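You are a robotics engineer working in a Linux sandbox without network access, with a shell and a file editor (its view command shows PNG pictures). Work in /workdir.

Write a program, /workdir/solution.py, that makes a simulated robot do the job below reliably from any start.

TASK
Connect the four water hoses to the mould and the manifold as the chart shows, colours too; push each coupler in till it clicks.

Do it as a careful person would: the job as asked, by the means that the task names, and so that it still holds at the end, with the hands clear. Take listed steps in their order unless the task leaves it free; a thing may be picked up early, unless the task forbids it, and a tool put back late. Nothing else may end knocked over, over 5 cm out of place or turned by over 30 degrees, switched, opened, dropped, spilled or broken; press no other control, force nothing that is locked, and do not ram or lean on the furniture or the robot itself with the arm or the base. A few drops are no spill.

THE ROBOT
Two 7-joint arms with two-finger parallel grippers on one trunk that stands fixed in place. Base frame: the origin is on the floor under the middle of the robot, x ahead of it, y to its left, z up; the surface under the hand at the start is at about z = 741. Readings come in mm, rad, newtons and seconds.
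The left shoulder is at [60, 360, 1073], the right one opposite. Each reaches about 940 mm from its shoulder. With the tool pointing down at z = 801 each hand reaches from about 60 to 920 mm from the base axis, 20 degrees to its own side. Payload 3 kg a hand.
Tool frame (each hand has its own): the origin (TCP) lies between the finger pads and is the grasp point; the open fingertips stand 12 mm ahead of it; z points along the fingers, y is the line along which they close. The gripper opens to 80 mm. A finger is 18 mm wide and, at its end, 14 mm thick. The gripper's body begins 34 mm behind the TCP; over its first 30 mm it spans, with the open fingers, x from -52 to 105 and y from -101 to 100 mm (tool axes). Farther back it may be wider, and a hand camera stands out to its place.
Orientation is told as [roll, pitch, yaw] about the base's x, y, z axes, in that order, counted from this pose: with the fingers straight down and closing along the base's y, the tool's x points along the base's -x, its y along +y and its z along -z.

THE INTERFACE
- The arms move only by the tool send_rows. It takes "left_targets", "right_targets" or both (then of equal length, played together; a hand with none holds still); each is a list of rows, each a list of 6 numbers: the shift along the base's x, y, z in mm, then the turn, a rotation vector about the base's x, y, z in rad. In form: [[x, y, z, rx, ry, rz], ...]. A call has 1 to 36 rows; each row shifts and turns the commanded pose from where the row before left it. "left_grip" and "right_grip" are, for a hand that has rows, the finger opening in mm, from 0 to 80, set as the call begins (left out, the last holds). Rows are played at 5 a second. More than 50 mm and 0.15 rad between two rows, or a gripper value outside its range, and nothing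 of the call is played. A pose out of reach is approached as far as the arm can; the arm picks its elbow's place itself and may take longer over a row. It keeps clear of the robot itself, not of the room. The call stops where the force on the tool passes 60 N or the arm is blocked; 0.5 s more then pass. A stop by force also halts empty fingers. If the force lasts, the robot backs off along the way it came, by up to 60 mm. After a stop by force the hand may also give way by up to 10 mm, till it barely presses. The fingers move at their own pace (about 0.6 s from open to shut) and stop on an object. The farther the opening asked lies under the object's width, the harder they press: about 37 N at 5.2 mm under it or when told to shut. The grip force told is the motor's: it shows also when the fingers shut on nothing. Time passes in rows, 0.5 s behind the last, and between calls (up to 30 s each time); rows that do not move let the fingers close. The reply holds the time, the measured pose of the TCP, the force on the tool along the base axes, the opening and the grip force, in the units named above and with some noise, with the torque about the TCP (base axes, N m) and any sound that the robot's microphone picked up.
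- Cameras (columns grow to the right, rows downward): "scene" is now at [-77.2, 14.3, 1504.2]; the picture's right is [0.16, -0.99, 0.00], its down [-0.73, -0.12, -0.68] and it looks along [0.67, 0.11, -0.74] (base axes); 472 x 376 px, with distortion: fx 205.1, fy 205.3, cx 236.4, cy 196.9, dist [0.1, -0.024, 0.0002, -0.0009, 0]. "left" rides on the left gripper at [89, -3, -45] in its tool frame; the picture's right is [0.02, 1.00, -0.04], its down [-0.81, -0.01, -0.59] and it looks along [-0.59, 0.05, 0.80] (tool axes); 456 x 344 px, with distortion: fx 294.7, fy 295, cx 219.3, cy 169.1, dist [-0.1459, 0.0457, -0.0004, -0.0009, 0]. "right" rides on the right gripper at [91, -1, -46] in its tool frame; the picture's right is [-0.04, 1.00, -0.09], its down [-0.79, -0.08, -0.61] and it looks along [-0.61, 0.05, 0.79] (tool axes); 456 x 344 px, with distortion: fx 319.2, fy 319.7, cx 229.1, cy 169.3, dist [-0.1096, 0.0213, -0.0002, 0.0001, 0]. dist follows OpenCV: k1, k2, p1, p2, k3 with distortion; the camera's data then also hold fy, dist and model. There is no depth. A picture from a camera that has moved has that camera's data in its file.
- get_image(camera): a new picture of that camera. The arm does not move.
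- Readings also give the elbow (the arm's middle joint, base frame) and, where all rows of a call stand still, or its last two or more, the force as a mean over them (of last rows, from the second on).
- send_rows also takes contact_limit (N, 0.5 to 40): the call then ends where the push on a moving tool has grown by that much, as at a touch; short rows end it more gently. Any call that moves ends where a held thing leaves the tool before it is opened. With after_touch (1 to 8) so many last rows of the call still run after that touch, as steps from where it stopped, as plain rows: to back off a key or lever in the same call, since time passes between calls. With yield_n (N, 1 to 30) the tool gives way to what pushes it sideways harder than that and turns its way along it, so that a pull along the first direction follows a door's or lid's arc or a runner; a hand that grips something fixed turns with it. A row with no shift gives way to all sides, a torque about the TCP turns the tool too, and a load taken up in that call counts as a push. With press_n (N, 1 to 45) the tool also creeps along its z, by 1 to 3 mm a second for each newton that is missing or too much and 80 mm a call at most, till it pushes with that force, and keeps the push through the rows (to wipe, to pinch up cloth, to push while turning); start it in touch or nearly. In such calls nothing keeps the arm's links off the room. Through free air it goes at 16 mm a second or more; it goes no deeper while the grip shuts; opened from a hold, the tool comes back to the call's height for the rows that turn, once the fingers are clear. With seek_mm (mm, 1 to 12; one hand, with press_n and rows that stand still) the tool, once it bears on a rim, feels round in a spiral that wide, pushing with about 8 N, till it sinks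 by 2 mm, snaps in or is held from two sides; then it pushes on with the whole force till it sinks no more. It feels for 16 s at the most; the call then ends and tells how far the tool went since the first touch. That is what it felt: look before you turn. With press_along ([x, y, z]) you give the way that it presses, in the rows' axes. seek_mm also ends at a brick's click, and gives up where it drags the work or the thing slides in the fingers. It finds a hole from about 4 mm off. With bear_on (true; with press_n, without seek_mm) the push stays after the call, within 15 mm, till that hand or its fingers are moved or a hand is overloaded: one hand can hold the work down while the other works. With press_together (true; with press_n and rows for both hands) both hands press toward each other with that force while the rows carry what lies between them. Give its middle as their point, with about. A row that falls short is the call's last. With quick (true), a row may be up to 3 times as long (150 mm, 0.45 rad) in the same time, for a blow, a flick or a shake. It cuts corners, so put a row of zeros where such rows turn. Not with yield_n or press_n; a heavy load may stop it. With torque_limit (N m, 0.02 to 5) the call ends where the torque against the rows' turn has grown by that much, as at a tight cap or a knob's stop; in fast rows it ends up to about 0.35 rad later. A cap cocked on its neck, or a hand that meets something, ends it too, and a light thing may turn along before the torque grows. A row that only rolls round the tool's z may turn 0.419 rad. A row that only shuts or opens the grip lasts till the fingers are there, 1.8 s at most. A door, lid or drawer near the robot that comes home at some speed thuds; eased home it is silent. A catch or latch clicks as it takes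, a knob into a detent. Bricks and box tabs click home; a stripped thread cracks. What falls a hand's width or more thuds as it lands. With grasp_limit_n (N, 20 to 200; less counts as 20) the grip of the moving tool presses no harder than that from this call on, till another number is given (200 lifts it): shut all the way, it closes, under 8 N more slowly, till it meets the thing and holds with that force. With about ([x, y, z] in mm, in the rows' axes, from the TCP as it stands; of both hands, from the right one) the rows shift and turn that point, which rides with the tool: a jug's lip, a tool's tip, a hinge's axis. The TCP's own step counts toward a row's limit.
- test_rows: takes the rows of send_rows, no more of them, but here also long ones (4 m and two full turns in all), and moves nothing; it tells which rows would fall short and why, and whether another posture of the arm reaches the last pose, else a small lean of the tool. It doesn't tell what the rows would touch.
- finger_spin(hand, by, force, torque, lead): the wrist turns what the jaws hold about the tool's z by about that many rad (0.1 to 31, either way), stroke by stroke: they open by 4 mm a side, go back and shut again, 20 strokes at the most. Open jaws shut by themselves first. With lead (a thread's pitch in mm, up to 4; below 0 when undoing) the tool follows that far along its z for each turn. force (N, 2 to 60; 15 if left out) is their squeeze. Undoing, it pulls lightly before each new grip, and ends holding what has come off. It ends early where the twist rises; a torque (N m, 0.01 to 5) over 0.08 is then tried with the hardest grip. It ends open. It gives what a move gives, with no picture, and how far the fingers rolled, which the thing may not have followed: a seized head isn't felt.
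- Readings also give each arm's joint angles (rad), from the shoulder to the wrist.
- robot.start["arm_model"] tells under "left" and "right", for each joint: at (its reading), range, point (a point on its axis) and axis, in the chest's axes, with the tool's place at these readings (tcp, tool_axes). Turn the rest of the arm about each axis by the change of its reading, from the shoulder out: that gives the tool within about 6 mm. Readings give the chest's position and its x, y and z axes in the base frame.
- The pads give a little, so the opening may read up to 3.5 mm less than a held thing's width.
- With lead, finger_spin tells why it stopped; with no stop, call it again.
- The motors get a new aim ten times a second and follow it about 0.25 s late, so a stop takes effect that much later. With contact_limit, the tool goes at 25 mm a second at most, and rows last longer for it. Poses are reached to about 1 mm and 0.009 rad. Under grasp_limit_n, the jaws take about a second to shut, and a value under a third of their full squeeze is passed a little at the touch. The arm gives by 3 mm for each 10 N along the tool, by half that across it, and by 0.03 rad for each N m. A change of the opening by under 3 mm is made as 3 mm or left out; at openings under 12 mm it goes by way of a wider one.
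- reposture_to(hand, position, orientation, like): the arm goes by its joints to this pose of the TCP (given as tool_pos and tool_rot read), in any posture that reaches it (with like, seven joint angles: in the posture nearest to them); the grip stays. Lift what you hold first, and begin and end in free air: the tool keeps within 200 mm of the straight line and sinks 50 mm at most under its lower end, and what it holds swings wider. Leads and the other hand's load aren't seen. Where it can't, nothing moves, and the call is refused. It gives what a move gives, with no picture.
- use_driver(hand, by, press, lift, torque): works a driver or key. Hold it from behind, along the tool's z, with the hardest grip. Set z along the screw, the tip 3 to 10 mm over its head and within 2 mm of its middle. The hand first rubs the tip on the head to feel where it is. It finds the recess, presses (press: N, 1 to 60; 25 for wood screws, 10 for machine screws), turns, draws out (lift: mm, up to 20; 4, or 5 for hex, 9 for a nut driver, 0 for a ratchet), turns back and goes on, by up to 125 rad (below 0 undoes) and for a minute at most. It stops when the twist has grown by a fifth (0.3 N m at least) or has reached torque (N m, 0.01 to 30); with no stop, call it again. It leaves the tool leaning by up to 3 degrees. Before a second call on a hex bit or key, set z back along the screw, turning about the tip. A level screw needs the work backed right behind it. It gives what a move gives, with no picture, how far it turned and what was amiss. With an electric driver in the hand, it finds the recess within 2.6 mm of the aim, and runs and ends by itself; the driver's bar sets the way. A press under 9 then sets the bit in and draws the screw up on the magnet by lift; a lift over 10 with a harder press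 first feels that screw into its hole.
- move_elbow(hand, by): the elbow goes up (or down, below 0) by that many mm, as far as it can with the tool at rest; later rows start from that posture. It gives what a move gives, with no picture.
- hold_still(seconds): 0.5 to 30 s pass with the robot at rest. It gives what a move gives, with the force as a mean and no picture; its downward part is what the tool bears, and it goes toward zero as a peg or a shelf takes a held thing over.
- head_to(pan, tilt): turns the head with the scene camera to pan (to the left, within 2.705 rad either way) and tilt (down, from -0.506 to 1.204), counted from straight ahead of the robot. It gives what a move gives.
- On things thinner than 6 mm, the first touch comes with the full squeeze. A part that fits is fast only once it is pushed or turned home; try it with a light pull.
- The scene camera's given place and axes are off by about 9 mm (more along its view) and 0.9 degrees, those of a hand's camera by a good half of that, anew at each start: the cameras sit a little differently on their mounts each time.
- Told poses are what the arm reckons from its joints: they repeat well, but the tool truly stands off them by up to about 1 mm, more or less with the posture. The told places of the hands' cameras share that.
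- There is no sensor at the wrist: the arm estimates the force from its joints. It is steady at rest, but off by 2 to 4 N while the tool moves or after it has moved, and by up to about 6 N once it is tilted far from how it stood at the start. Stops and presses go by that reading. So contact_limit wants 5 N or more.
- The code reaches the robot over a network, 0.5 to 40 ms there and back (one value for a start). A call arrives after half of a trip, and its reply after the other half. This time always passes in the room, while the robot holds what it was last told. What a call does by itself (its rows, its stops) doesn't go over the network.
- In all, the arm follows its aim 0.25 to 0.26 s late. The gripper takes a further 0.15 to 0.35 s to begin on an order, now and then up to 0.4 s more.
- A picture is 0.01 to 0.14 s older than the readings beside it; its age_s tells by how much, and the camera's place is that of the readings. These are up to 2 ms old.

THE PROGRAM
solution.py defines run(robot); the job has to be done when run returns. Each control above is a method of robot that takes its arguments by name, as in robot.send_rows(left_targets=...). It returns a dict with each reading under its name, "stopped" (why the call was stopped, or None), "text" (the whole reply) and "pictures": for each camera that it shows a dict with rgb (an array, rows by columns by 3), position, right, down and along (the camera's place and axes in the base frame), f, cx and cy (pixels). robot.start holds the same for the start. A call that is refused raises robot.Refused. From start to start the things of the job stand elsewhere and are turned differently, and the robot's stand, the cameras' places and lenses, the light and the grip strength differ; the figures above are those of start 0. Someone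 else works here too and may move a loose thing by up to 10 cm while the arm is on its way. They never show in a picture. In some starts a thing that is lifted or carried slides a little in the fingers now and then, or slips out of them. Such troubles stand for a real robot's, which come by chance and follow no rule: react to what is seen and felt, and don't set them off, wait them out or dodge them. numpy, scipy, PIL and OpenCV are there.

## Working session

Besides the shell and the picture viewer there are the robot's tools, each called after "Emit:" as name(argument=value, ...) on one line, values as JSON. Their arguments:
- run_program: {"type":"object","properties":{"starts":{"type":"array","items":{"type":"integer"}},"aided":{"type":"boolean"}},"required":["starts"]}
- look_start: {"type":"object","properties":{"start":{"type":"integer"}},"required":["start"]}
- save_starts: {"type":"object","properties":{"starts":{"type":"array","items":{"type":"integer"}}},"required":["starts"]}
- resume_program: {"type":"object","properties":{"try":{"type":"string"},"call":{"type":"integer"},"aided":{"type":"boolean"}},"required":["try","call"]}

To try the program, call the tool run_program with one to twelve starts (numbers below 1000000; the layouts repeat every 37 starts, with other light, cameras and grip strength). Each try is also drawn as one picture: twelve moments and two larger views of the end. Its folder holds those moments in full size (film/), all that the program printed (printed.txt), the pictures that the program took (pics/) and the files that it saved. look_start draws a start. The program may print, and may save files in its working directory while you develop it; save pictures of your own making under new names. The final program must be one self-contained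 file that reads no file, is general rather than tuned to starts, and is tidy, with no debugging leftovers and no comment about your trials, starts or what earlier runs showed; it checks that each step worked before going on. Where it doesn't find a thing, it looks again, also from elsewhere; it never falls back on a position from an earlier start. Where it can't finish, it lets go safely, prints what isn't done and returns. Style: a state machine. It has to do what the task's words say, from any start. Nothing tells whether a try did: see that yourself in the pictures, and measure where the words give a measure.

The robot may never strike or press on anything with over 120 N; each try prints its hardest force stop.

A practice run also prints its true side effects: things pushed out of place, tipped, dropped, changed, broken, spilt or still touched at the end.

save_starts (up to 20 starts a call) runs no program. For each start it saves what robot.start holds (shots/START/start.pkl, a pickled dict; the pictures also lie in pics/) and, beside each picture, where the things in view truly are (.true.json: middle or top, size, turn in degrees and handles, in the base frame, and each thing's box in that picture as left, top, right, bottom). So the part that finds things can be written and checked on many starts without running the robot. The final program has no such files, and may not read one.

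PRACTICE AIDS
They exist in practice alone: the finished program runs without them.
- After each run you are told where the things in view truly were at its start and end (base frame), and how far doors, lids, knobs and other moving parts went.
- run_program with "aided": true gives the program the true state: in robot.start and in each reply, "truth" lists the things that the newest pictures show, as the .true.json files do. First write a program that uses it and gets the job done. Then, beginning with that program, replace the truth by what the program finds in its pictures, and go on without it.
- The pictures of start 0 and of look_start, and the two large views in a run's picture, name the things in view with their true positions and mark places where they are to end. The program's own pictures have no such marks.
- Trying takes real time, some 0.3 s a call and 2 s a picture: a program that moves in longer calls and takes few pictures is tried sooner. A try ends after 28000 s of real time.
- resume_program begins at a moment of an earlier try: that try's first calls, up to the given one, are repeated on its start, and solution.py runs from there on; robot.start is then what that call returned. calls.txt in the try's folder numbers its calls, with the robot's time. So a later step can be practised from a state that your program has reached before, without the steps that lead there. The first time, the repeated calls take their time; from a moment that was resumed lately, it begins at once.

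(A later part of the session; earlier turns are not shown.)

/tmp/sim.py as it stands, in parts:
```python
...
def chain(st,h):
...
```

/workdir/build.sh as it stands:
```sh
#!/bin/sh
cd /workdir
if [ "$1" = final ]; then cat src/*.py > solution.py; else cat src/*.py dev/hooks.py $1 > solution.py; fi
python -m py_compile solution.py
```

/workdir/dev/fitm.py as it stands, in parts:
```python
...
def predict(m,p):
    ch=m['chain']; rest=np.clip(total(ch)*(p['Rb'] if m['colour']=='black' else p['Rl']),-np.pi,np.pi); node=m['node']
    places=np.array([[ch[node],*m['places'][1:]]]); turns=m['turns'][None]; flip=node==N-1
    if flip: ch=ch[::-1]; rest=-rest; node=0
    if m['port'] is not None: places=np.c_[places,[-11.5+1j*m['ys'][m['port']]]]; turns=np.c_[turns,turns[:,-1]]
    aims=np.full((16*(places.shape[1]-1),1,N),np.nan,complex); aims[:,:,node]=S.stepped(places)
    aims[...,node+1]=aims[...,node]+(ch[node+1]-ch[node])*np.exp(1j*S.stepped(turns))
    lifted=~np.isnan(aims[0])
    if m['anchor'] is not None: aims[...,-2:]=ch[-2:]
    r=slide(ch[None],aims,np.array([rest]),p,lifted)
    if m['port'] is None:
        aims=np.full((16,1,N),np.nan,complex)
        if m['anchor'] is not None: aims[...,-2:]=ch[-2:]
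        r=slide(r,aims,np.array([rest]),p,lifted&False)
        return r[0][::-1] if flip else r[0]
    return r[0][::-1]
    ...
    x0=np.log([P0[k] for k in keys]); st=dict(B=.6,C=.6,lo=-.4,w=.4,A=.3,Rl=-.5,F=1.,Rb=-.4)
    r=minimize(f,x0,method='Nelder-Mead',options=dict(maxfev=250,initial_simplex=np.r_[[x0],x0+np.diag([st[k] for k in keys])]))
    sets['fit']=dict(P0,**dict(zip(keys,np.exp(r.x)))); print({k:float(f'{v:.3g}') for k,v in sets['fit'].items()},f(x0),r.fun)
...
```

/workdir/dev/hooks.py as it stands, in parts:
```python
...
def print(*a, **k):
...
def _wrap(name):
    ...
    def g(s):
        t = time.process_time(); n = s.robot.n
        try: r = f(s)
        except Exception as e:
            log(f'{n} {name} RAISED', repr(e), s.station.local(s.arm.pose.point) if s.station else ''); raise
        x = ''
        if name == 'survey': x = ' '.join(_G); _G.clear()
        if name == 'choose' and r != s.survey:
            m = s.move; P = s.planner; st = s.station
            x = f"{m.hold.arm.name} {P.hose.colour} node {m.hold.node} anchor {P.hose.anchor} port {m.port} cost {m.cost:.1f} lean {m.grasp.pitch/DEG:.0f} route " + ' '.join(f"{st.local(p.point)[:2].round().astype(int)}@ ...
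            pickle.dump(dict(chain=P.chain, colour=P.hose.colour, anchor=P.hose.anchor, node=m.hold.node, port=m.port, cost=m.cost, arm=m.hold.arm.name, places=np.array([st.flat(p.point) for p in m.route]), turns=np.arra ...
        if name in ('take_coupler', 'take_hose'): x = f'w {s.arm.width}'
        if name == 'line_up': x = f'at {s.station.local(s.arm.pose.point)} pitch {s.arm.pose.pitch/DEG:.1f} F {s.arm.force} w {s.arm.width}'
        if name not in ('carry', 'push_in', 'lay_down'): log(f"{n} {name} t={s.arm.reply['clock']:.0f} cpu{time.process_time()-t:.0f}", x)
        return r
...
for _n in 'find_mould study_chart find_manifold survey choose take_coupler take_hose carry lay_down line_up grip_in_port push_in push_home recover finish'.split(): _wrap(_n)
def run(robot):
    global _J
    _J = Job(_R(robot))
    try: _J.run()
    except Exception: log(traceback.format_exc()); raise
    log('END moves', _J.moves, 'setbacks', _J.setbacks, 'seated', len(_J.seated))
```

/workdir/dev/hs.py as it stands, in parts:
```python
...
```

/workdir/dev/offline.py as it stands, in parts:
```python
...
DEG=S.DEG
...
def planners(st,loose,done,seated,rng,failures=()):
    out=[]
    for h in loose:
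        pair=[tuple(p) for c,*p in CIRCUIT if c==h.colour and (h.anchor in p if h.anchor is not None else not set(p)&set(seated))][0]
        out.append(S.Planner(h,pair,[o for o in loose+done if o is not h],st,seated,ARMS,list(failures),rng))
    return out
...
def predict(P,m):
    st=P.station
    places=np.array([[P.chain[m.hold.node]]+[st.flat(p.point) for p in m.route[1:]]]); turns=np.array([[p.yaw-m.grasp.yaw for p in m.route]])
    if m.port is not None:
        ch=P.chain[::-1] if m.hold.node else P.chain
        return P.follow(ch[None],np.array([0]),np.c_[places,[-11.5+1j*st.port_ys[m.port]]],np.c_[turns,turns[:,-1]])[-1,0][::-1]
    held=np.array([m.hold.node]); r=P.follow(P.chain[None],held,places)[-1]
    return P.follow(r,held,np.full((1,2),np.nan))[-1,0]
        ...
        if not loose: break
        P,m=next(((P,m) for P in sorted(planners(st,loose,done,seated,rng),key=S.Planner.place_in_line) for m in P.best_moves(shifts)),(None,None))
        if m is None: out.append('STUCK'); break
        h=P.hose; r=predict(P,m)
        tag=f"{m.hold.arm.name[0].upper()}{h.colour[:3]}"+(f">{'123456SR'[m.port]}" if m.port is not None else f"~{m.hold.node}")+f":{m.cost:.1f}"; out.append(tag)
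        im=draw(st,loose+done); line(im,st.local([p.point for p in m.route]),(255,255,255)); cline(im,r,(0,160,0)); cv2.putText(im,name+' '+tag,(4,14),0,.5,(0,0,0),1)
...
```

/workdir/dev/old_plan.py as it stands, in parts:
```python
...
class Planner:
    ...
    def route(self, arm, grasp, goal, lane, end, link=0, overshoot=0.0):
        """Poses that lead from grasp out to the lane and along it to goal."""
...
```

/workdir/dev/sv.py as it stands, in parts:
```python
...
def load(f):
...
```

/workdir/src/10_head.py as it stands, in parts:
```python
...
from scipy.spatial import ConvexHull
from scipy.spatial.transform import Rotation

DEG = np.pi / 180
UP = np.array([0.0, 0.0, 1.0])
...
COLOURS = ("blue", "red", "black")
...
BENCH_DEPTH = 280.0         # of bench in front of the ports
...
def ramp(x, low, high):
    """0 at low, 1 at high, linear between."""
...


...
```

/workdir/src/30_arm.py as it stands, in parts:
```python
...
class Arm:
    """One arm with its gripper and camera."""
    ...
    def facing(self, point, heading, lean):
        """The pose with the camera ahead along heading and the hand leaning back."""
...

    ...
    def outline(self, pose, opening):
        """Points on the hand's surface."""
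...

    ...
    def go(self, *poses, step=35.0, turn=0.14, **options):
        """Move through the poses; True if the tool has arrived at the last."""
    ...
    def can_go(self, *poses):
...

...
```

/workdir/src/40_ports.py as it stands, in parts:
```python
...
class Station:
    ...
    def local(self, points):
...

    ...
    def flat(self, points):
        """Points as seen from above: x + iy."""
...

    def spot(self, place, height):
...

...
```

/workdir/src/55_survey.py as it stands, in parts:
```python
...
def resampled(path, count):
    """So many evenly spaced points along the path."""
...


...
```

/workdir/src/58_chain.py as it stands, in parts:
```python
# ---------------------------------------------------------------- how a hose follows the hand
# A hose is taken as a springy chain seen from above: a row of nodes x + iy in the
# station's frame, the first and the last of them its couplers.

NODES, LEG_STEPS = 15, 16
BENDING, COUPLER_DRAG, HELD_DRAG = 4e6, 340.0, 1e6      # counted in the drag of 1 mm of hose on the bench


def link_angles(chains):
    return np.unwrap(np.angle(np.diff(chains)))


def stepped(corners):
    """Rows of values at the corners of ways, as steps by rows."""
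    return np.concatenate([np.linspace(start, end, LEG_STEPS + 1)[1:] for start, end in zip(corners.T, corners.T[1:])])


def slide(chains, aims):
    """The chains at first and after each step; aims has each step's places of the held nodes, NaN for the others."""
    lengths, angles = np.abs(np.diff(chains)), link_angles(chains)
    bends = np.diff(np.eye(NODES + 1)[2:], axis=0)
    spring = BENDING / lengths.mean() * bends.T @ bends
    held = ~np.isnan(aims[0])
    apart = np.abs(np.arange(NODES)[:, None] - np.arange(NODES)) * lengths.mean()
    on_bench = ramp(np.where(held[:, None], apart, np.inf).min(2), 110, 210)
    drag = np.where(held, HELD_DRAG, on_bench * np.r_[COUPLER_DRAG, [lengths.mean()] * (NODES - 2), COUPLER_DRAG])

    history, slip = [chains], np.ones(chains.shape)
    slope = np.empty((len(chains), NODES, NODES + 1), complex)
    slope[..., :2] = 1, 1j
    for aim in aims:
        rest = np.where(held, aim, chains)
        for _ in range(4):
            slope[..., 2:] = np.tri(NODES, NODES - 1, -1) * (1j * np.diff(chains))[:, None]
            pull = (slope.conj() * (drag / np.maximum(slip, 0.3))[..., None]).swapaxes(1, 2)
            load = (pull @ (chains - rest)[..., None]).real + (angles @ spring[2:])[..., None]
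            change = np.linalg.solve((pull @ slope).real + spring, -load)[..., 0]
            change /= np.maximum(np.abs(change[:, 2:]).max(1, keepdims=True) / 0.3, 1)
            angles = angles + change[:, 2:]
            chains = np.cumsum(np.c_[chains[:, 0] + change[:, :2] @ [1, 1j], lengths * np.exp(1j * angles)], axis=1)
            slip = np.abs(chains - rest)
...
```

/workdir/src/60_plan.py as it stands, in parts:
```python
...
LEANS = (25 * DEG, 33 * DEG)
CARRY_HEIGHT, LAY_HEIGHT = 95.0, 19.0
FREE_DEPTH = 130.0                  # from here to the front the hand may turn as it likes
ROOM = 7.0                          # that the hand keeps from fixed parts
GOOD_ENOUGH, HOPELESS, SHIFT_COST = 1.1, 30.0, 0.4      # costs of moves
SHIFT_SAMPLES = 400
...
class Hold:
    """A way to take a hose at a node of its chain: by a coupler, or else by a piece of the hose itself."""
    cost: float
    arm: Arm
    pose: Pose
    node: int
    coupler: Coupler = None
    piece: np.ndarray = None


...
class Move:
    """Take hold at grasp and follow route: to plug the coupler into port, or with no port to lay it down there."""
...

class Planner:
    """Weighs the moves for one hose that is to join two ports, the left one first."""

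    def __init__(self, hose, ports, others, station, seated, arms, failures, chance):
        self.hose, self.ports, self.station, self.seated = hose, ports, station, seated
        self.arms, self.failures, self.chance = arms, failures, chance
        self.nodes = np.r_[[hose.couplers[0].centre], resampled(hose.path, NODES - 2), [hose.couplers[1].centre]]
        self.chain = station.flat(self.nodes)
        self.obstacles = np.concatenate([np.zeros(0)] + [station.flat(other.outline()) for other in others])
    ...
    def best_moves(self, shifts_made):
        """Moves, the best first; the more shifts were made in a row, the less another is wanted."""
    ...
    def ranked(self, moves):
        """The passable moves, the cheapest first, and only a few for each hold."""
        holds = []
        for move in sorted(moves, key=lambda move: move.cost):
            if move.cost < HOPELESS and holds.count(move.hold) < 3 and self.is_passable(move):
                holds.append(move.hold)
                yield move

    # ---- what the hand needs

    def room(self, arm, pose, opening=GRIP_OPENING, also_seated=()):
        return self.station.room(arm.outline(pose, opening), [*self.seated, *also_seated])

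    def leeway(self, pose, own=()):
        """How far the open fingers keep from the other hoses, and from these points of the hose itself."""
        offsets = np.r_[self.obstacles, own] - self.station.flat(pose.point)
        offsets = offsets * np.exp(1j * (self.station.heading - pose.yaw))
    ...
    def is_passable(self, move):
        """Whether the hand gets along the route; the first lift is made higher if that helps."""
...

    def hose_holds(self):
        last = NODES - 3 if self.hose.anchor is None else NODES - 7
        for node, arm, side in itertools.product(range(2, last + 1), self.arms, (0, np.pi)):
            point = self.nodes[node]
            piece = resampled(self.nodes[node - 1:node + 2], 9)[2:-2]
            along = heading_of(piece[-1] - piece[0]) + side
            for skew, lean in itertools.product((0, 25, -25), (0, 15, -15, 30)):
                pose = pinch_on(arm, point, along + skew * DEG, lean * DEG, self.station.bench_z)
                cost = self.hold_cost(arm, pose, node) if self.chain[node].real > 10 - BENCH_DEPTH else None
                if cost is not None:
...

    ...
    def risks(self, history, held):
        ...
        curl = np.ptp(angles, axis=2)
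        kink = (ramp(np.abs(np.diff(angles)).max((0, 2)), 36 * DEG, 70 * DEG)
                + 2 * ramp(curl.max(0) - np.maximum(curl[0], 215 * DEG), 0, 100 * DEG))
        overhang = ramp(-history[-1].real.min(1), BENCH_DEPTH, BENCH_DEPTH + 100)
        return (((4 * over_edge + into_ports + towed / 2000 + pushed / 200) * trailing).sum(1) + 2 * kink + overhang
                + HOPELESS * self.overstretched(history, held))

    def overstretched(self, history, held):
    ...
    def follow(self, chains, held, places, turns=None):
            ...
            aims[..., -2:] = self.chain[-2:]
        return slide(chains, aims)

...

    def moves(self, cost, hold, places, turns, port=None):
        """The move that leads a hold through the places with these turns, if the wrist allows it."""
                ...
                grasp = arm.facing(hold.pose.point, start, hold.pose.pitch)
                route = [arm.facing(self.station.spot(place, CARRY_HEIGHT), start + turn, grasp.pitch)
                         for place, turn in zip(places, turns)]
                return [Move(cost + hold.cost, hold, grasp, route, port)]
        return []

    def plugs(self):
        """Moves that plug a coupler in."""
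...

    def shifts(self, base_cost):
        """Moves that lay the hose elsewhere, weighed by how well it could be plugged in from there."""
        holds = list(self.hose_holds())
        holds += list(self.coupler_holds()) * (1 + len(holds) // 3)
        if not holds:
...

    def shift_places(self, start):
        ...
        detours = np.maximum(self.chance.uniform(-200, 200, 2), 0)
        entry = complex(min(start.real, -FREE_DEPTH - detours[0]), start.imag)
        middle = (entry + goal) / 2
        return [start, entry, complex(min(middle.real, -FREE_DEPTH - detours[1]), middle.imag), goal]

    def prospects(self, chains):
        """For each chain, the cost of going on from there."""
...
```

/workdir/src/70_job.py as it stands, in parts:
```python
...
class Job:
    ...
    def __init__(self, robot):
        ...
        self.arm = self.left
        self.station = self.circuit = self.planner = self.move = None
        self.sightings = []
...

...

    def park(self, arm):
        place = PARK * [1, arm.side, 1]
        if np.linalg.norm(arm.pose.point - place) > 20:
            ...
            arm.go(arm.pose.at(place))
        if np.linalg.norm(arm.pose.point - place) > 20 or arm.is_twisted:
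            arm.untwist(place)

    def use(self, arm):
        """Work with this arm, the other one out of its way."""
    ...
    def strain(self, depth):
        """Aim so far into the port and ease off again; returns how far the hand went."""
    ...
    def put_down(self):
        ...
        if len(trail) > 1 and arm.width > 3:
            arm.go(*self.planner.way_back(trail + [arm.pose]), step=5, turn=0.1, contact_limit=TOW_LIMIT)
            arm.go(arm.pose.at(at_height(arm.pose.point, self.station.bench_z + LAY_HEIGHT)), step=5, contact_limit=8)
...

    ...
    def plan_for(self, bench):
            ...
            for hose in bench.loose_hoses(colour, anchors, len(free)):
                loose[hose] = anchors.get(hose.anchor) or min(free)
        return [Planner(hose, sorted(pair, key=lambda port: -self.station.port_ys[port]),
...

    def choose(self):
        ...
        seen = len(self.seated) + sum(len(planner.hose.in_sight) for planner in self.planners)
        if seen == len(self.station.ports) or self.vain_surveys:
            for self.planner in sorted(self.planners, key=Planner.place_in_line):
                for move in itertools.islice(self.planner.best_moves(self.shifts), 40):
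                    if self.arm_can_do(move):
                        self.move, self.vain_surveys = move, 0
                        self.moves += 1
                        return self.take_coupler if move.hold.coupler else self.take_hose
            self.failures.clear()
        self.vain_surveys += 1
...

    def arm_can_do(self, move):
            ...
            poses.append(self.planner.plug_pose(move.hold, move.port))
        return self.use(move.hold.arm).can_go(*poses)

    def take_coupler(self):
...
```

```bash
cd /workdir && export OMP_NUM_THREADS=1 OPENBLAS_NUM_THREADS=1
sed -i 's/maxfev=250/maxfev=90/' dev/fitm.py
python dev/fitm.py B,C,Rl,Rb "F=1,B=1e7,C=400" > /tmp/f1 & python dev/fitm.py B,C,Rb "F=1,B=1e7,C=400,Rl=1e-6" > /tmp/f2; wait; cat /tmp/f1 /tmp/f2; grep -n "test:" runs/013_start10/log.txt | head; grep -n -A14 "^299 choose" runs/013_start4/log.txt | cut -c1-220
```

```text
{'B': 10200000.0, 'C': 387.0, 'lo': 140.0, 'w': 100.0, 'A': 1.3, 'Rb': 2.24, 'Rl': 0.695, 'F': 1.0} 5.053511507035476 5.049755772883868
blu0:40 red14:96 blu0:51 red14:7 blu0:72 red0:35 bla14:7 blu0:44 red0:28 bla14:36 blu0:6 red0:26 bla0:17 blu0:35 red14:7 bla0:7 bla14:60
blu8:8 blu8:13 blu8:25 blu3:18 blu2:25 red0:9 red0:8 red0:16 red0:14 blu8:8 blu7:14 blu3:35 blu8:6 blu8:25 blu4:40 bla0:42 bla9:134 bla5:69 red2:3 blu2:23 blu2:8 bla14:67 bla3:36 bla8:7 bla7:141
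{'B': 9090000.0, 'C': 521.0, 'lo': 140.0, 'w': 100.0, 'A': 1.3, 'Rb': 6.54, 'Rl': 1e-06, 'F': 1.0} 5.291458772940976 5.2297273936551925
blu0:60 red14:75 blu0:32 red14:10 blu0:48 red0:31 bla14:23 blu0:63 red0:47 bla14:41 blu0:35 red0:16 bla0:17 blu0:33 red14:10 bla0:13 bla14:51
blu8:28 blu8:15 blu8:63 blu3:22 blu2:30 red0:12 red0:8 red0:13 red0:12 blu8:29 blu7:24 blu3:75 blu8:68 blu8:62 blu4:20 bla0:96 bla9:239 bla5:16 red2:8 blu2:28 blu2:6 bla14:26 bla3:65 bla8:82 bla7:153
36:    test: left hand would fall short: row 15, 16, 17, 20, 21 (row 15: joint 1 at its end (1 is at the shoulder); short by 11.0 mm and 0.087 rad; another posture of the ar
37:    test: left hand would fall short: row 14, 15, 16, 17, 18, 19, 20, 21 (row 14: joint 1 at its end (1 is at the shoulder); short by 8.0 mm and 0.087 rad; another postur
38:    test: left hand would fall short: row 14, 15, 16, 17, 18, 19, 20, 21 (row 14: joint 1 at its end (1 is at the shoulder); short by 8.0 mm and 0.087 rad; another postur
43:    test: left hand would fall short: row 14, 18, 19 (row 14: joint 1 at its end (1 is at the shoulder); short by 23.0 mm and 0.244 rad; another posture of the arm reache
44:    test: left hand would fall short: row 13, 14, 15, 16, 17, 18, 19 (row 13: joint 1 at its end (1 is at the shoulder); short by 18.0 mm and 0.209 rad; another posture o
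45:    test: left hand would fall short: row 13, 14, 15, 16, 17, 18, 19 (row 13: joint 1 at its end (1 is at the shoulder); short by 18.0 mm and 0.209 rad; another posture o
51:    test: left hand would fall short: row 6, 7, 8, 9, 10, 11, 12, 13, 14, 15, 16, 18, 19 (row 6: joint 1 at its end (1 is at the shoulder); short by 11.0 mm and 0.052 rad
52:    test: left hand would fall short: row 6, 7, 8, 9, 10, 11, 12, 13, 14, 15, 16, 17, 18, 19 (row 6: joint 1 at its end (1 is at the shoulder); short by 11.0 mm and 0.052
53:    test: left hand would fall short: row 6, 7, 8, 9, 10, 11, 12, 13, 14, 15, 16, 17, 18, 19 (row 6: joint 1 at its end (1 is at the shoulder); short by 11.0 mm and 0.052
54:    test: left hand would fall short: row 6, 7, 8, 9, 10, 11, 12, 13, 14, 15, 16, 17, 18, 19, 20, 21 (row 6: joint 1 at its end (1 is at the shoulder); short by 11.0 mm a
45:299 choose t=426 cpu1 left black node 14 anchor None port 2 cost 0.6 lean 33 route [-54 139]@20 [-190  140]@20 [-190  124]@20 [-130   24]@0
46-    fit bla[-52.5 140.8   8.5] h19.5 r0.0 ro0 s1.000 -> bla[-51.8 139.6   8.1] h23.3 r0.5 ro-1 s0.998 q0.91 [-51.4 138.8   8.6] 23 90
47-301 take_coupler t=454 cpu0 w 18.7
48-    fit bla[-126.2   23.8   87.7] h0.2 r0.0 ro-1 s0.998 -> bla[-128.5   24.1   91.6] h0.5 r0.9 ro2 s0.998 q0.97 [-128.5   23.6   91.6] 0 101
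49-316 line_up t=474 cpu0 at [-31.7  23.6  55.4] pitch 31.9 F [-2.6  1.7  0.2] w 18.7
50-     ['the left tool went since the first touch: [14.6, 1.2, -2.4]', 'stopped in row 3 (left hand): it sank and bears again, or is held from two sides; the commanded pose is now the measured one']
51-    call 321 stopped=it sank and bears again, or is held from two sides heard=None F=[-2.3, 0.8, -1.2] at [-11.7  24.   53.2] w=18.5
52-321 push_home RAISED Setback('the coupler did not snap in') [-11.4  24.   53. ]
53-327 recover t=511 cpu0 
54-334 survey t=524 cpu2 3:-0.6/0.95 6:-1.4/0.95 5:-0.8/0.99 7:-0.9/0.99
55-347 choose t=518 cpu1 left black node 0 anchor None port 2 cost 0.7 lean 25 route [-140   24]@-3 [-136   24]@-3 [-130   24]@-0 [-130   24]@-0
56-    fit bla[-135.    24.1    8.5] h-3.0 r0.0 ro0 s1.000 -> bla[-134.7   24.6    7.4] h0.1 r0.1 ro1 s1.003 q0.91 [-134.5   23.9    8.6] 0 90
57-349 take_coupler t=547 cpu0 w 18.7
58-    fit bla[-125.4   23.5   87.9] h0.0 r0.2 ro1 s1.003 -> bla[-125.3   23.8   88.9] h0.0 r0.2 ro-1 s1.003 q0.98 [-125.5   23.5   88.6] 0 91
59-367 line_up t=561 cpu0 at [-35.6  23.2  58.2] pitch 24.9 F [-1.2  2.3 -0.4] w 18.7
```

```bash
cd /workdir && python - <<'E'
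import pickle,numpy as np
np.set_printoptions(precision=2,suppress=True,linewidth=200)
s=pickle.load(open('shots/0/start.pkl','rb'))
m=s['arm_model']['left']
for k in m: print(k,np.array(m[k]).tolist())
E
grep " l " runs/013_start10/joints.txt | awk '$1>100 && $1<400' | cut -d'|' -f1,2 | awk '$NF>1100' | head -40; sed -n 33,37p runs/013_start10/log.txt | cut -c1-200
```

```text
at [0.03718, -0.21537, 0.09844, 2.31815, 0.02461, 1.03777, 0.12113]
range [[-2.86234, 2.86234], [-1.72788, 1.72788], [-2.86234, 2.86234], [0.10472, 3.03687], [-2.86234, 2.86234], [-0.57596, 3.12414], [-3.64774, 2.07694]]
point [[60.0, 360.0, 0.0], [60.0, 360.0, 0.0], [-7.5, 362.5, 308.7], [72.4, 351.4, 326.2], [442.1, 304.4, 202.2], [442.1, 304.4, 202.2], [529.4, 293.8, 95.2]]
axis [[0.0, 0.0, -1.0], [0.0372, 0.9993, 0.0], [0.2135, -0.008, -0.9769], [0.133, 0.9909, 0.021], [-0.855, 0.104, 0.5081], [0.1207, 0.9927, -0.0002], [-0.0001, 0.0002, 1.0]]
slides [False, False, False, False, False, False, False]
tcp [529.4, 293.8, -4.8]
tool_axes [[-1.0, -0.0001, -0.0001], [-0.0001, 1.0, -0.0002], [0.0001, -0.0002, -1.0]]
113 send l 1.592 -0.714 -1.367 2.093 -1.047 0.866 -2.482 | 670.6 352.7 1137.5 
114 send l 1.583 -0.717 -1.363 2.103 -1.054 0.857 -2.48 | 669.3 353.5 1135.7 
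116 send l 2.461 -0.421 -1.71 1.885 -0.942 0.946 -2.016 | 624.0 24.5 1136.9 
117 send l 2.457 -0.421 -1.707 1.887 -0.942 0.942 -2.018 | 623.8 24.3 1137.0 
149 send l 2.478 -0.979 -1.395 1.854 -1.447 1.382 -1.869 | 623.3 24.2 1135.9 
150 send l 2.48 -0.977 -1.396 1.852 -1.447 1.384 -1.869 | 623.0 23.9 1136.2 
152 send l 1.77 -1.236 -1.237 2.059 -1.482 1.304 -2.353 | 672.4 352.8 1136.3 
153 send l 1.77 -1.234 -1.237 2.061 -1.482 1.304 -2.351 | 672.0 352.9 1136.0 
155 send l 0.532 -1.473 -0.869 2.763 -0.998 1.203 -2.897 | 380.1 519.7 1130.0 
198 send l 1.58 -0.677 -1.377 2.096 -1.011 0.833 -2.503 | 671.6 355.0 1135.5 
199 send l 1.585 -0.675 -1.379 2.093 -1.009 0.834 -2.501 | 672.5 353.9 1136.2 
201 send l 2.468 -0.386 -1.737 1.894 -0.902 0.916 -2.03 | 623.3 23.9 1136.2 
202 send l 2.478 -0.387 -1.742 1.888 -0.908 0.923 -2.033 | 623.9 23.7 1136.1 
207 send l 0.546 -1.487 -0.873 2.759 -1.012 1.22 -2.892 | 380.1 519.8 1129.8 
240 send l 1.597 -0.691 -1.379 2.087 -1.03 0.853 -2.491 | 672.9 352.1 1136.1 
241 send l 1.592 -0.695 -1.375 2.091 -1.031 0.852 -2.491 | 672.4 353.6 1136.4 
243 send l 2.464 -0.415 -1.716 1.887 -0.935 0.942 -2.018 | 623.5 24.1 1136.6 
244 send l 2.463 -0.415 -1.714 1.89 -0.937 0.937 -2.019 | 623.4 23.3 1135.5 
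249 send l 0.538 -1.47 -0.866 2.758 -0.995 1.213 -2.897 | 380.0 519.6 1130.4 
279 send l 1.571 -0.672 -1.372 2.1 -1.009 0.827 -2.503 | 671.5 355.9 1137.2 
280 send l 1.58 -0.668 -1.377 2.094 -1.007 0.827 -2.499 | 672.2 353.5 1137.3 
282 send l 2.471 -0.386 -1.737 1.894 -0.911 0.916 -2.025 | 623.5 23.7 1136.1 
283 send l 2.466 -0.387 -1.733 1.897 -0.911 0.911 -2.026 | 623.4 23.5 1136.1 
289 send l 0.55 -1.485 -0.873 2.756 -1.009 1.225 -2.887 | 380.0 520.0 1130.0 
323 send l 1.592 -0.705 -1.372 2.094 -1.051 0.86 -2.48 | 671.3 353.7 1135.4 
324 send l 1.593 -0.703 -1.372 2.094 -1.049 0.86 -2.478 | 671.5 352.7 1135.8 
326 send l 2.464 -0.415 -1.717 1.888 -0.939 0.937 -2.012 | 623.9 24.0 1135.9 
327 send l 2.461 -0.415 -1.714 1.89 -0.939 0.934 -2.014 | 623.8 23.9 1135.9 
359 send l 2.529 -1.162 -1.302 1.85 -1.607 1.552 -1.859 | 623.7 23.7 1136.2 
360 send l 2.529 -1.162 -1.302 1.852 -1.607 1.552 -1.855 | 623.4 23.7 1136.2 
362 send l 1.845 -1.419 -1.166 2.061 -1.616 1.484 -2.347 | 671.5 352.9 1135.6 
363 send l 1.843 -1.419 -1.164 2.061 -1.616 1.482 -2.349 | 671.7 353.8 1135.7 
365 send l 0.532 -1.473 -0.867 2.765 -1.0 1.206 -2.897 | 379.4 519.5 1129.1 
    call 185 stopped=None heard=snap F=[-34.4, -5.6, 8.7] at [ -15.7 -324.5   59.2] w=18.6
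184 push_home t=294 cpu0 
190 survey t=317 cpu2 3:-0.5/0.93 6:-1.4/0.92 7:-1.2/1.00
    test: left hand would fall short: row 15, 16, 17, 20, 21 (row 15: joint 1 at its end (1 is at the shoulder); short by 11.0 mm and 0.087 rad; another posture of the ar
    test: left hand would fall short: row 14, 15, 16, 17, 18, 19, 20, 21 (row 14: joint 1 at its end (1 is at the shoulder); short by 8.0 mm and 0.087 rad; another postur
```

```bash
cd /workdir && cp -r src /tmp/src_013 && python - <<'E'
import re
def sub(f,a,b,n=1):
    s=open(f).read(); assert s.count(a)>=1,(f,a); open(f,'w').write(s.replace(a,b) if n==0 else s.replace(a,b,n))
f='src/58_chain.py'
open(f,'w').write('''# ---------------------------------------------------------------- how a hose follows the hand
# A hose is taken as a springy chain seen from above: a row of nodes x + iy in the
# station's frame, the first and the last of them its couplers.

NODES, LEG_STEPS = 15, 16
BENDING, COUPLER_DRAG, HELD_DRAG = 1e7, 390.0, 1e6      # counted in the drag of 1 mm of hose on the bench
KEPT_BEND = {"black": 2.3, "blue": 0.7, "red": 0.7}     # the bend that a hose tends to, against the one it lies in


def link_angles(chains):
    return np.unwrap(np.angle(np.diff(chains)))


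def relaxed_angles(chains, colour):
    """The links' angles, from the first on, where nothing strains the hose: it has a set bend in its middle."""
    angles = link_angles(chains)
    bend = np.clip(KEPT_BEND[colour] * (angles[..., -1:] - angles[..., :1]), -np.pi, np.pi)
    return bend * ndtr(np.linspace(-3.6, 3.6, NODES - 1))


def stepped(corners):
    """Rows of values at the corners of ways, as steps by rows."""
    return np.concatenate([np.linspace(start, end, LEG_STEPS + 1)[1:] for start, end in zip(corners.T, corners.T[1:])])


def slide(chains, colour, aims):
    """The chains at first and after each step; aims has each step's places of the held nodes, NaN for the others."""
    lengths, angles, relaxed = np.abs(np.diff(chains)), link_angles(chains), relaxed_angles(chains, colour)
    bends = np.diff(np.eye(NODES + 1)[2:], axis=0)
    spring = BENDING / lengths.mean() * bends.T @ bends
    held = ~np.isnan(aims[0])
    drag = np.where(held, HELD_DRAG, np.r_[COUPLER_DRAG, [lengths.mean()] * (NODES - 2), COUPLER_DRAG])

    history, slip = [chains], np.ones(chains.shape)
    slope = np.empty((len(chains), NODES, NODES + 1), complex)
    slope[..., :2] = 1, 1j
    for aim in aims:
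        rest = np.where(held, aim, chains)
        for _ in range(4):
            slope[..., 2:] = np.tri(NODES, NODES - 1, -1) * (1j * np.diff(chains))[:, None]
            pull = (slope.conj() * (drag / np.maximum(slip, 0.3))[..., None]).swapaxes(1, 2)
            load = (pull @ (chains - rest)[..., None]).real + ((angles - relaxed) @ spring[2:])[..., None]
            change = np.linalg.solve((pull @ slope).real + spring, -load)[..., 0]
            change /= np.maximum(np.abs(change[:, 2:]).max(1, keepdims=True) / 0.3, 1)
            angles = angles + change[:, 2:]
            chains = np.cumsum(np.c_[chains[:, 0] + change[:, :2] @ [1, 1j], lengths * np.exp(1j * angles)], axis=1)
            slip = np.abs(chains - rest)
        history.append(chains)
    return np.array(history)


''')
sub('src/10_head.py',"from scipy.spatial.transform import Rotation\n","from scipy.spatial.transform import Rotation\nfrom scipy.special import ndtr\n")
f='src/60_plan.py'
sub(f,"CARRY_HEIGHT, LAY_HEIGHT = 95.0, 19.0\n","CARRY_HEIGHT, LAY_HEIGHT = 95.0, 19.0\nHOIST_HEIGHTS = np.array([45, 290, 290, 290, 215, 150, 60])     # up, across and down in an arc\n")
sub(f,'''    cost: float
    hold: Hold
    grasp: Pose''','''    cost: float
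    planner: "Planner"
    hold: Hold
    grasp: Pose''')
s=open(f).read()
a=s.index("class Planner:"); b=s.index("    # ---- what the hand needs")
s=s[:a]+'''def best_moves(planners, shifts_made):
    """Moves, the best first; the more shifts were made in a row, the less another is wanted."""
    first, *others = sorted(planners, key=Planner.place_in_line)
    shift_cost = SHIFT_COST * (1 + shifts_made)
    moves = list(first.plugs())
    yield from ranked(move for move in moves if move.cost < GOOD_ENOUGH)
    moves = [move for move in moves if move.cost >= GOOD_ENOUGH] + list(first.relayings(shift_cost))
    yield from ranked(move for move in moves if move.cost < FAIR)
    moves = [move for move in moves if move.cost >= FAIR]
    for other in others:
        out_of_turn = FAIR * (0.7 if other.is_in_the_way_of(first) else 2)
        moves += [replace(move, cost=move.cost + out_of_turn) for move in [*other.plugs(), *other.relayings(shift_cost)]]
    yield from ranked(moves)


def ranked(moves):
    """The passable moves, the cheapest first, and only a few for each hold."""
    holds = []
    for move in sorted(moves, key=lambda move: move.cost):
        if move.cost < HOPELESS and holds.count(move.hold) < 3 and move.planner.is_passable(move):
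            holds.append(move.hold)
            yield move


def least_gaps(chains, places):
    """For each chain, how near it comes to any of the places."""
    return np.abs(chains[..., None] - places).min((-1, -2), initial=999)


class Planner:
    """Weighs the moves for one hose that is to join two ports, the left one first."""

    def __init__(self, hose, ports, others, station, seated, arms, failures, chance):
        self.hose, self.ports, self.station, self.seated = hose, ports, station, seated
        self.arms, self.failures, self.chance = arms, failures, chance
        self.nodes = np.r_[[hose.couplers[0].centre], resampled(hose.path, NODES - 2), [hose.couplers[1].centre]]
        self.chain = station.flat(self.nodes)
        self.obstacles = np.concatenate([np.zeros(0)] + [station.flat(other.outline()) for other in others])
        self.loose_ends = np.array([station.flat(coupler.centre) for other in others for coupler in other.in_sight])

    def place_in_line(self):
        """A begun hose comes before the others, then blue, red and the black ones from right to left."""
        return self.hose.anchor is None, COLOURS.index(self.hose.colour), self.chain.imag.mean()

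    def is_in_the_way_of(self, other):
        return least_gaps(self.chain, other.chain) < 50

'''+s[b:]
open(f,'w').write(s)
sub(f,'''    def hose_holds(self):
        last = NODES - 3 if self.hose.anchor is None else NODES - 7
        for node, arm, side in itertools.product(range(2, last + 1), self.arms, (0, np.pi)):''','''    def hose_holds(self, nodes, leans):
        for node, arm, side in itertools.product(nodes, self.arms, (0, np.pi)):''')
sub(f,"itertools.product((0, 25, -25), (0, 15, -15, 30))","itertools.product((0, 25, -25), leans)")
sub(f,'''        return (((4 * over_edge + into_ports + towed / 2000 + pushed / 200) * trailing).sum(1) + 2 * kink + overhang
                + HOPELESS * self.overstretched(history, held))''','''        crowding = 0.5 * ramp(least_gaps(history[-1], self.loose_ends), 50, 25)
        return (((4 * over_edge + into_ports + towed / 2000 + pushed / 200) * trailing).sum(1) + 2 * kink + overhang
                + crowding + HOPELESS * self.overstretched(history, held))''')
sub(f,'''        kink = (ramp(np.abs(np.diff(angles)).max((0, 2)), 36 * DEG, 70 * DEG)''','''        strain = np.abs(np.diff(angles - relaxed_angles(history[0], self.hose.colour)))
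        kink = (ramp(strain.max((0, 2)), 32 * DEG, 66 * DEG)''')
sub(f,"def moves(self, cost, hold, places, turns, port=None):","def moves(self, cost, hold, places, turns, port=None, heights=CARRY_HEIGHT):")
sub(f,'''                route = [arm.facing(self.station.spot(place, CARRY_HEIGHT), start + turn, grasp.pitch)
                         for place, turn in zip(places, turns)]
                return [Move(cost + hold.cost, hold, grasp, route, port)]''','''                route = [arm.facing(self.station.spot(place, height), start + turn, grasp.pitch)
                         for place, turn, height in np.broadcast(places, turns, heights)]
                return [Move(cost + hold.cost, self, hold, grasp, route, port)]''')
sub(f,"return slide(chains, aims)","return slide(chains, self.hose.colour, aims)")
sub(f,'''    def shifts(self, base_cost):
        """Moves that lay the hose elsewhere, weighed by how well it could be plugged in from there."""
        holds = list(self.hose_holds())
''','''    def relayings(self, base_cost):
        """Moves that lay the hose elsewhere, weighed by how well it could be plugged in from there."""
        yield from self.shifts(base_cost)
        if self.hose.anchor is None and abs(relaxed_angles(self.chain, self.hose.colour)[-1]) > 150 * DEG:
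            yield from self.hoists(base_cost)

    def hoists(self, base_cost):
        """Moves that lift a U-shaped hose clear of the bench by its bend, set its couplers down and lay it out."""
        middle, angles = NODES // 2, relaxed_angles(self.chain, self.hose.colour)
        shape = np.cumsum(np.r_[0, np.abs(np.diff(self.chain)) * np.exp(1j * angles)])
        shape = shape - shape[[0, -1]].mean()
        shape *= -abs(shape[middle]) / shape[middle]
        landings = -np.arange(70, 200, 25) + 1j * np.arange(-100, 320, 20)[:, None]
        results = landings.reshape(-1, 1, 1) + np.exp(1j * DEG * np.arange(-75, 91, 15))[:, None] * shape
        results = results[-results.real.min(2) < BENCH_DEPTH - 5]
        costs = (base_cost + 1.5 * ramp(least_gaps(results[:, [0, -1]], self.obstacles), 55, 10)
                 + ramp(least_gaps(results, self.obstacles), 30, 5) + self.prospects(results))
        nodes = range(middle - 1, middle + 2)
        for hold in [*self.hose_holds(nodes, (0, 15, -15)), *self.hose_holds(nodes, [30])]:
            node, start = hold.node, self.chain[hold.node]
            entry = complex(np.clip(start.real, -190, -FREE_DEPTH), start.imag)
            for cost, result in zip(costs, results):
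                landing, goal = result[[0, -1]].mean(), result[node]
                turn = np.angle((result[node + 1] - result[node - 1]) / (self.chain[node + 1] - self.chain[node - 1]))
                places = [start, entry, complex(min(landing.real, -FREE_DEPTH), landing.imag), landing, landing,
                          0.3 * landing + 0.7 * goal, goal]
                yield from self.moves(cost + 0.5 * abs(node - middle), hold, places, turn * (np.arange(7) > 1),
                                      heights=HOIST_HEIGHTS)

    def shifts(self, base_cost):
        """Moves that tow the hose over the bench."""
        holds = list(self.hose_holds(range(2, NODES - (2 if self.hose.anchor is None else 6)), (0, 15, -15, 30)))
''')
sub(f,'''        entry = complex(min(start.real, -FREE_DEPTH - detours[0]), start.imag)
''','''        entry = complex(max(min(start.real, -FREE_DEPTH - detours[0]), 45 - BENCH_DEPTH), start.imag)
''')
sub(f,"GOOD_ENOUGH, HOPELESS, SHIFT_COST = 1.1, 30.0, 0.4      # costs of moves","GOOD_ENOUGH, FAIR, HOPELESS, SHIFT_COST = 1.1, 3.0, 30.0, 0.4       # costs of moves")
f='src/70_job.py'
sub(f,"or min(free)","or max(free)")
sub(f,'''        if seen == len(self.station.ports) or self.vain_surveys:
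            for self.planner in sorted(self.planners, key=Planner.place_in_line):
                for move in itertools.islice(self.planner.best_moves(self.shifts), 40):
                    if self.arm_can_do(move):
                        self.move, self.vain_surveys = move, 0
                        self.moves += 1
                        return self.take_coupler if move.hold.coupler else self.take_hose
''','''        if self.planners and (seen == len(self.station.ports) or self.vain_surveys):
            for move in itertools.islice(best_moves(self.planners, self.shifts), 80):
                if self.arm_can_do(move):
                    self.move, self.vain_surveys = move, 0
                    self.moves += 1
                    return self.take_coupler if move.hold.coupler else self.take_hose
''')
sub(f,"self.station = self.circuit = self.planner = self.move = None","self.station = self.circuit = self.move = None")
sub(f,"arm.go(*self.planner.way_back","arm.go(*self.move.planner.way_back")
sub(f,"self.planner.","move.planner.",0)
sub(f,'''        return self.use(move.hold.arm).can_go(*poses)
''','''        arm = self.use(move.hold.arm)
        if arm.can_go(*poses):
            return True
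        self.park(arm, afresh=True)
        return arm.can_go(*poses)
''')
sub(f,'''    def park(self, arm):
        place''','''    def park(self, arm, afresh=False):
        """Move the arm aside; afresh, or if need be, also back into the posture that it began in."""
        place''')
sub(f,"> 20 or arm.is_twisted:","> 20 or arm.is_twisted or (afresh and arm.aim.yaw):")
sub('dev/hooks.py',"P = s.planner;","P = m.planner;")
sub('dev/hooks.py',"turns=np.array(","heights=np.array([st.local(p.point)[2] for p in m.route]), turns=np.array(")
f='dev/offline.py'
sub(f,"else not set(p)&set(seated))][0]","else not set(p)&set(seated))][-1]")
sub(f,"P,m=next(((P,m) for P in sorted(planners(st,loose,done,seated,rng),key=S.Planner.place_in_line) for m in P.best_moves(shifts)),(None,None))","m=next(S.best_moves(planners(st,loose,done,seated,rng),shifts),None)")
sub(f,"h=P.hose; r=predict(P,m)","P=m.planner; h=P.hose; r=predict(P,m)")
sub(f,"    if m.port is not None:\n        ch=P","    if len(m.route)==7: return hoisted(P.chain,m.hold.node,places[0,-1],turns[0,-1])\n    if m.port is not None:\n        ch=P")
sub(f,'''f"~{m.hold.node}")''','''f"{'~^'[len(m.route)==7]}{m.hold.node}")''')
open('dev/hs.py','a').write('''def hoisted(ch,node,goal,turn):
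    sh=np.cumsum(np.r_[0,np.abs(np.diff(ch))*np.exp(1j*S.relaxed_angles(ch,'black'))]); sh-=sh[node]
    return goal+sh*np.exp(1j*(turn+np.angle((ch[node+1]-ch[node-1])/(sh[node+1]-sh[node-1]))))
''')
f='dev/mv.py'
sub(f,"anchor=m['anchor'])","anchor=m['anchor'],colour=m['colour'])")
sub(f,"    if m['port'] is not None:\n","    if len(m['places'])==7: return hoisted(P.chain,m['node'],places[0,-1],turns[0,-1])\n    if m['port'] is not None:\n")
E
export OMP_NUM_THREADS=1 OPENBLAS_NUM_THREADS=1; time python dev/offline.py
```

```text
0 141s Rred>R:3.5 Lred>6:0.9 Lblu~3:3.6 Rblu>S:0.7 Lblu>4:0.4 Lbla^7:1.2 Lbla>5:0.5 Lbla>2:0.4 Lbla~0:1.1 Lbla>3:0.5 Lbla>1:0.4
14 28s Rblu~8:1.8 Rblu>S:0.6 Lblu>4:0.6 Rred>R:0.8 Lred>6:0.5 Rbla^7:2.2 Rbla>5:0.6 Lbla>2:0.4 Lbla>3:0.6 Lbla>1:0.5
1 41s Rblu>S:0.5 Lblu>4:0.4 Lred>6:0.6 Rred>R:0.9 Rbla^7:1.2 Lbla>5:0.5 Lbla>2:0.4 Lbla^7:1.2 Lbla>3:0.5 Lbla>1:0.4
10 19s Rblu>S:0.9 Lblu>4:0.5 Rred>R:1.1 Lred>6:0.5 Rbla>5:1.8 Lbla>2:0.4 Lbla>3:0.9 Lbla>1:0.4
11 47s Lblu>4:1.6 Rblu>S:0.7 Rred>R:0.7 Lred>6:0.5 Rbla^7:1.2 Lbla>5:0.6 Lbla>2:0.4 Lbla~0:1.1 Lbla>3:0.6 Lbla>1:0.4
12 53s Rblu>S:1.3 Lblu>4:0.9 Lred>6:2.1 Rred>R:0.4 Lbla^7:1.7 Lbla^7:2.8 Lbla>5:0.6 Lbla>2:0.4 Lbla>3:0.6 Lbla>1:0.4
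2 22s Rblu>S:0.5 Lblu>4:0.4 Rred>R:0.5 Lred>6:0.4 Rbla^7:1.2 Lbla>5:0.5 Lbla>2:0.4 Lbla>3:0.6 Lbla>1:0.4
3 42s Rblu>S:1.0 Rblu>4:0.4 Rred>R:0.4 Lred>6:0.5 Rbla^7:1.2 Lbla>5:0.5 Lbla>2:0.4 Lbla^7:1.2 Lbla>3:0.5 Lbla>1:0.4
4 64s Rblu>S:0.4 Lblu>4:0.4 Rred>R:0.5 Lred>6:0.4 Rbla~11:3.0 Lbla>2:0.6 Rbla>5:0.4 Lbla^7:1.1 Lbla>3:0.5 Lbla>1:0.4
5 27s Lblu~2:1.6 Rblu>S:0.5 Lblu>4:0.4 Rred>R:0.8 Lred>6:0.4 Rbla^7:1.2 Lbla>5:0.5 Lbla>2:0.4 Lbla>3:0.7 Lbla>1:0.4
7 52s Lblu~14:0.8 Rblu>S:0.6 Lblu>4:0.5 Lred~14:0.8 Rred>R:0.5 Lred>6:0.5 Rbla^7:1.5 Lbla>5:0.6 Lbla>2:0.4 Lbla^7:1.2 Lbla>3:0.5 Lbla>1:0.4
8 21s Rblu>S:0.5 Lblu>4:0.4 Rred>R:0.5 Lred>6:0.5 Rbla~12:2.6 Lbla>2:0.6 Rbla>5:0.5 Lbla>3:0.7 Lbla>1:0.4
Still running in the background as job /tmp/bash_jobs.1000/1f7a626d044c (pid 3976).
```

View /workdir/v/m.png

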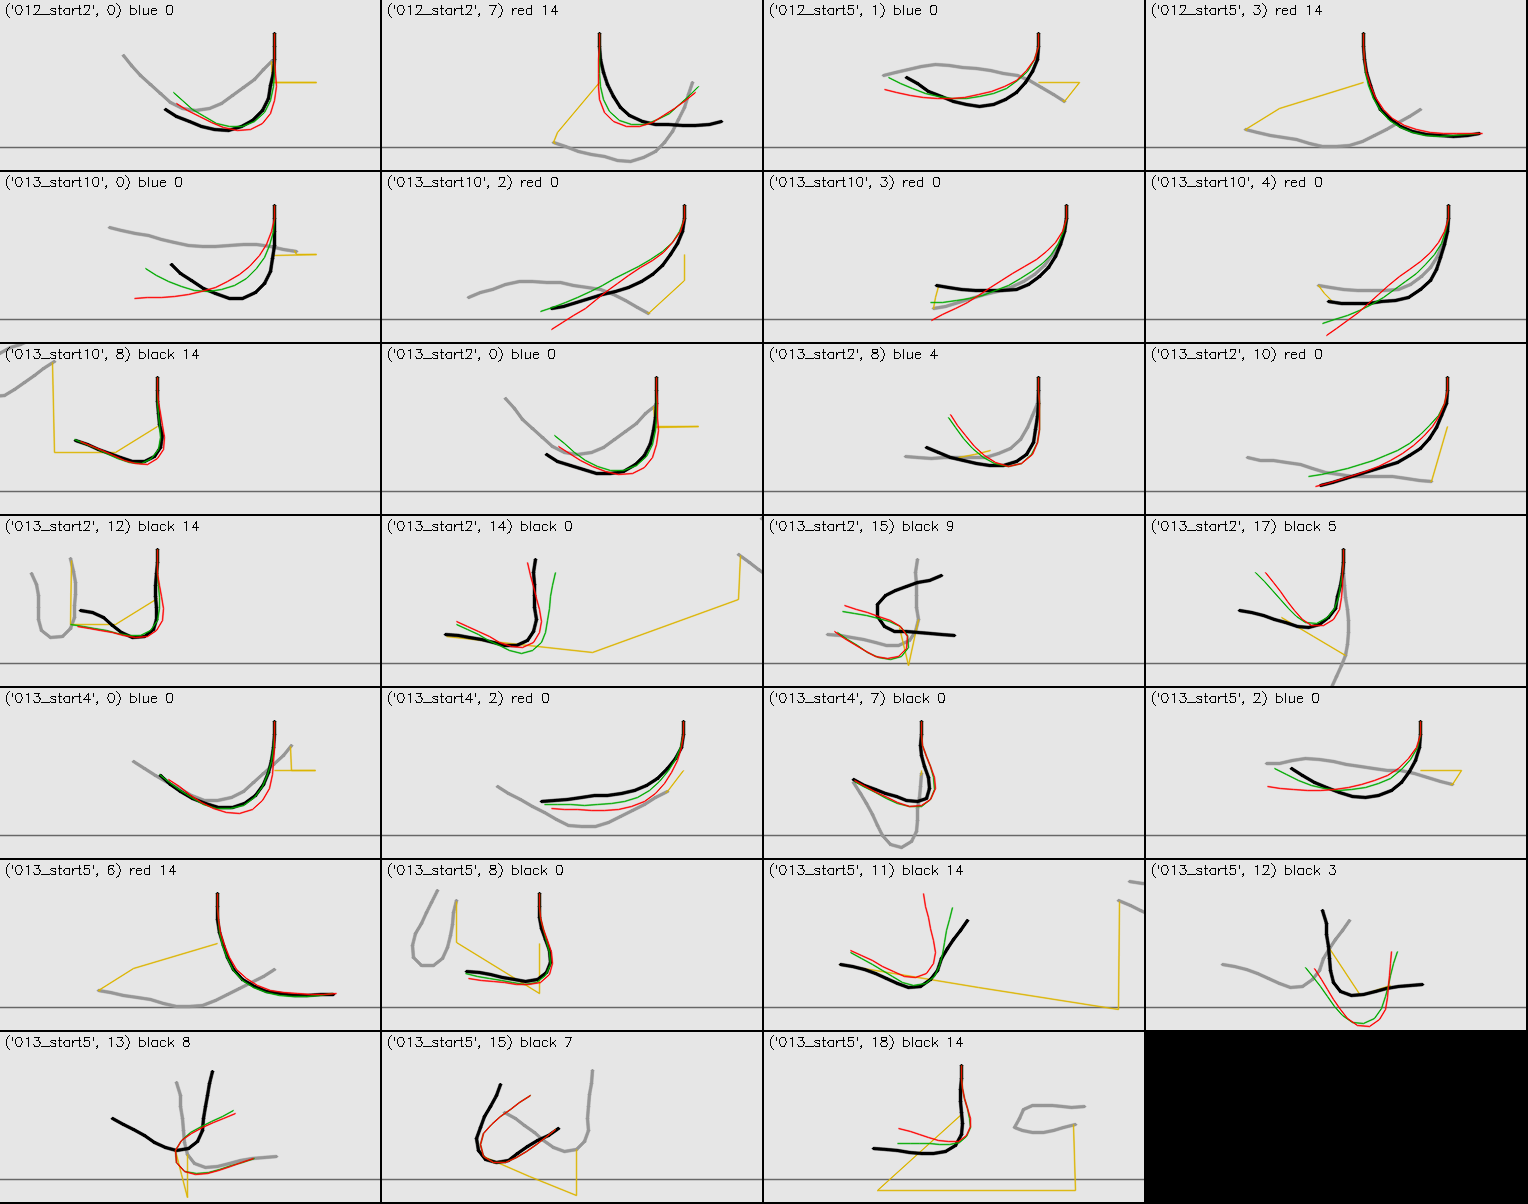

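```bash
cd /workdir && sleep 20; tail -4 /tmp/bash_jobs.1000/1f7a626d044c/stdout; python - <<'E'
s=open('dev/hooks.py').read()
s=s.replace("def run(robot):","""_mg = Arm.must_go
def must_go(s, *p, **k):
    _mg(s, *p, **k)
    if _J.move and len(_J.move.route) == 7 and any(p[0] is q for q in _J.move.route[1:]): _J.robot.get_image(camera='scene')
Arm.must_go = must_go
def run(robot):""")
open('dev/hooks.py','w').write(s)
E
./build.sh
```

```text
5 27s Lblu~2:1.6 Rblu>S:0.5 Lblu>4:0.4 Rred>R:0.8 Lred>6:0.4 Rbla^7:1.2 Lbla>5:0.5 Lbla>2:0.4 Lbla>3:0.7 Lbla>1:0.4
7 52s Lblu~14:0.8 Rblu>S:0.6 Lblu>4:0.5 Lred~14:0.8 Rred>R:0.5 Lred>6:0.5 Rbla^7:1.5 Lbla>5:0.6 Lbla>2:0.4 Lbla^7:1.2 Lbla>3:0.5 Lbla>1:0.4
8 21s Rblu>S:0.5 Lblu>4:0.4 Rred>R:0.5 Lred>6:0.5 Rbla~12:2.6 Lbla>2:0.6 Rbla>5:0.5 Lbla>3:0.7 Lbla>1:0.4
9 35s Lblu~11:2.1 Rblu>S:0.5 Lblu>4:0.5 Lred>6:1.4 Rred>R:0.4 Rbla^7:1.2 Lbla>5:0.6 Lbla>2:0.4 Lbla>3:0.8 Lbla>1:0.4
```

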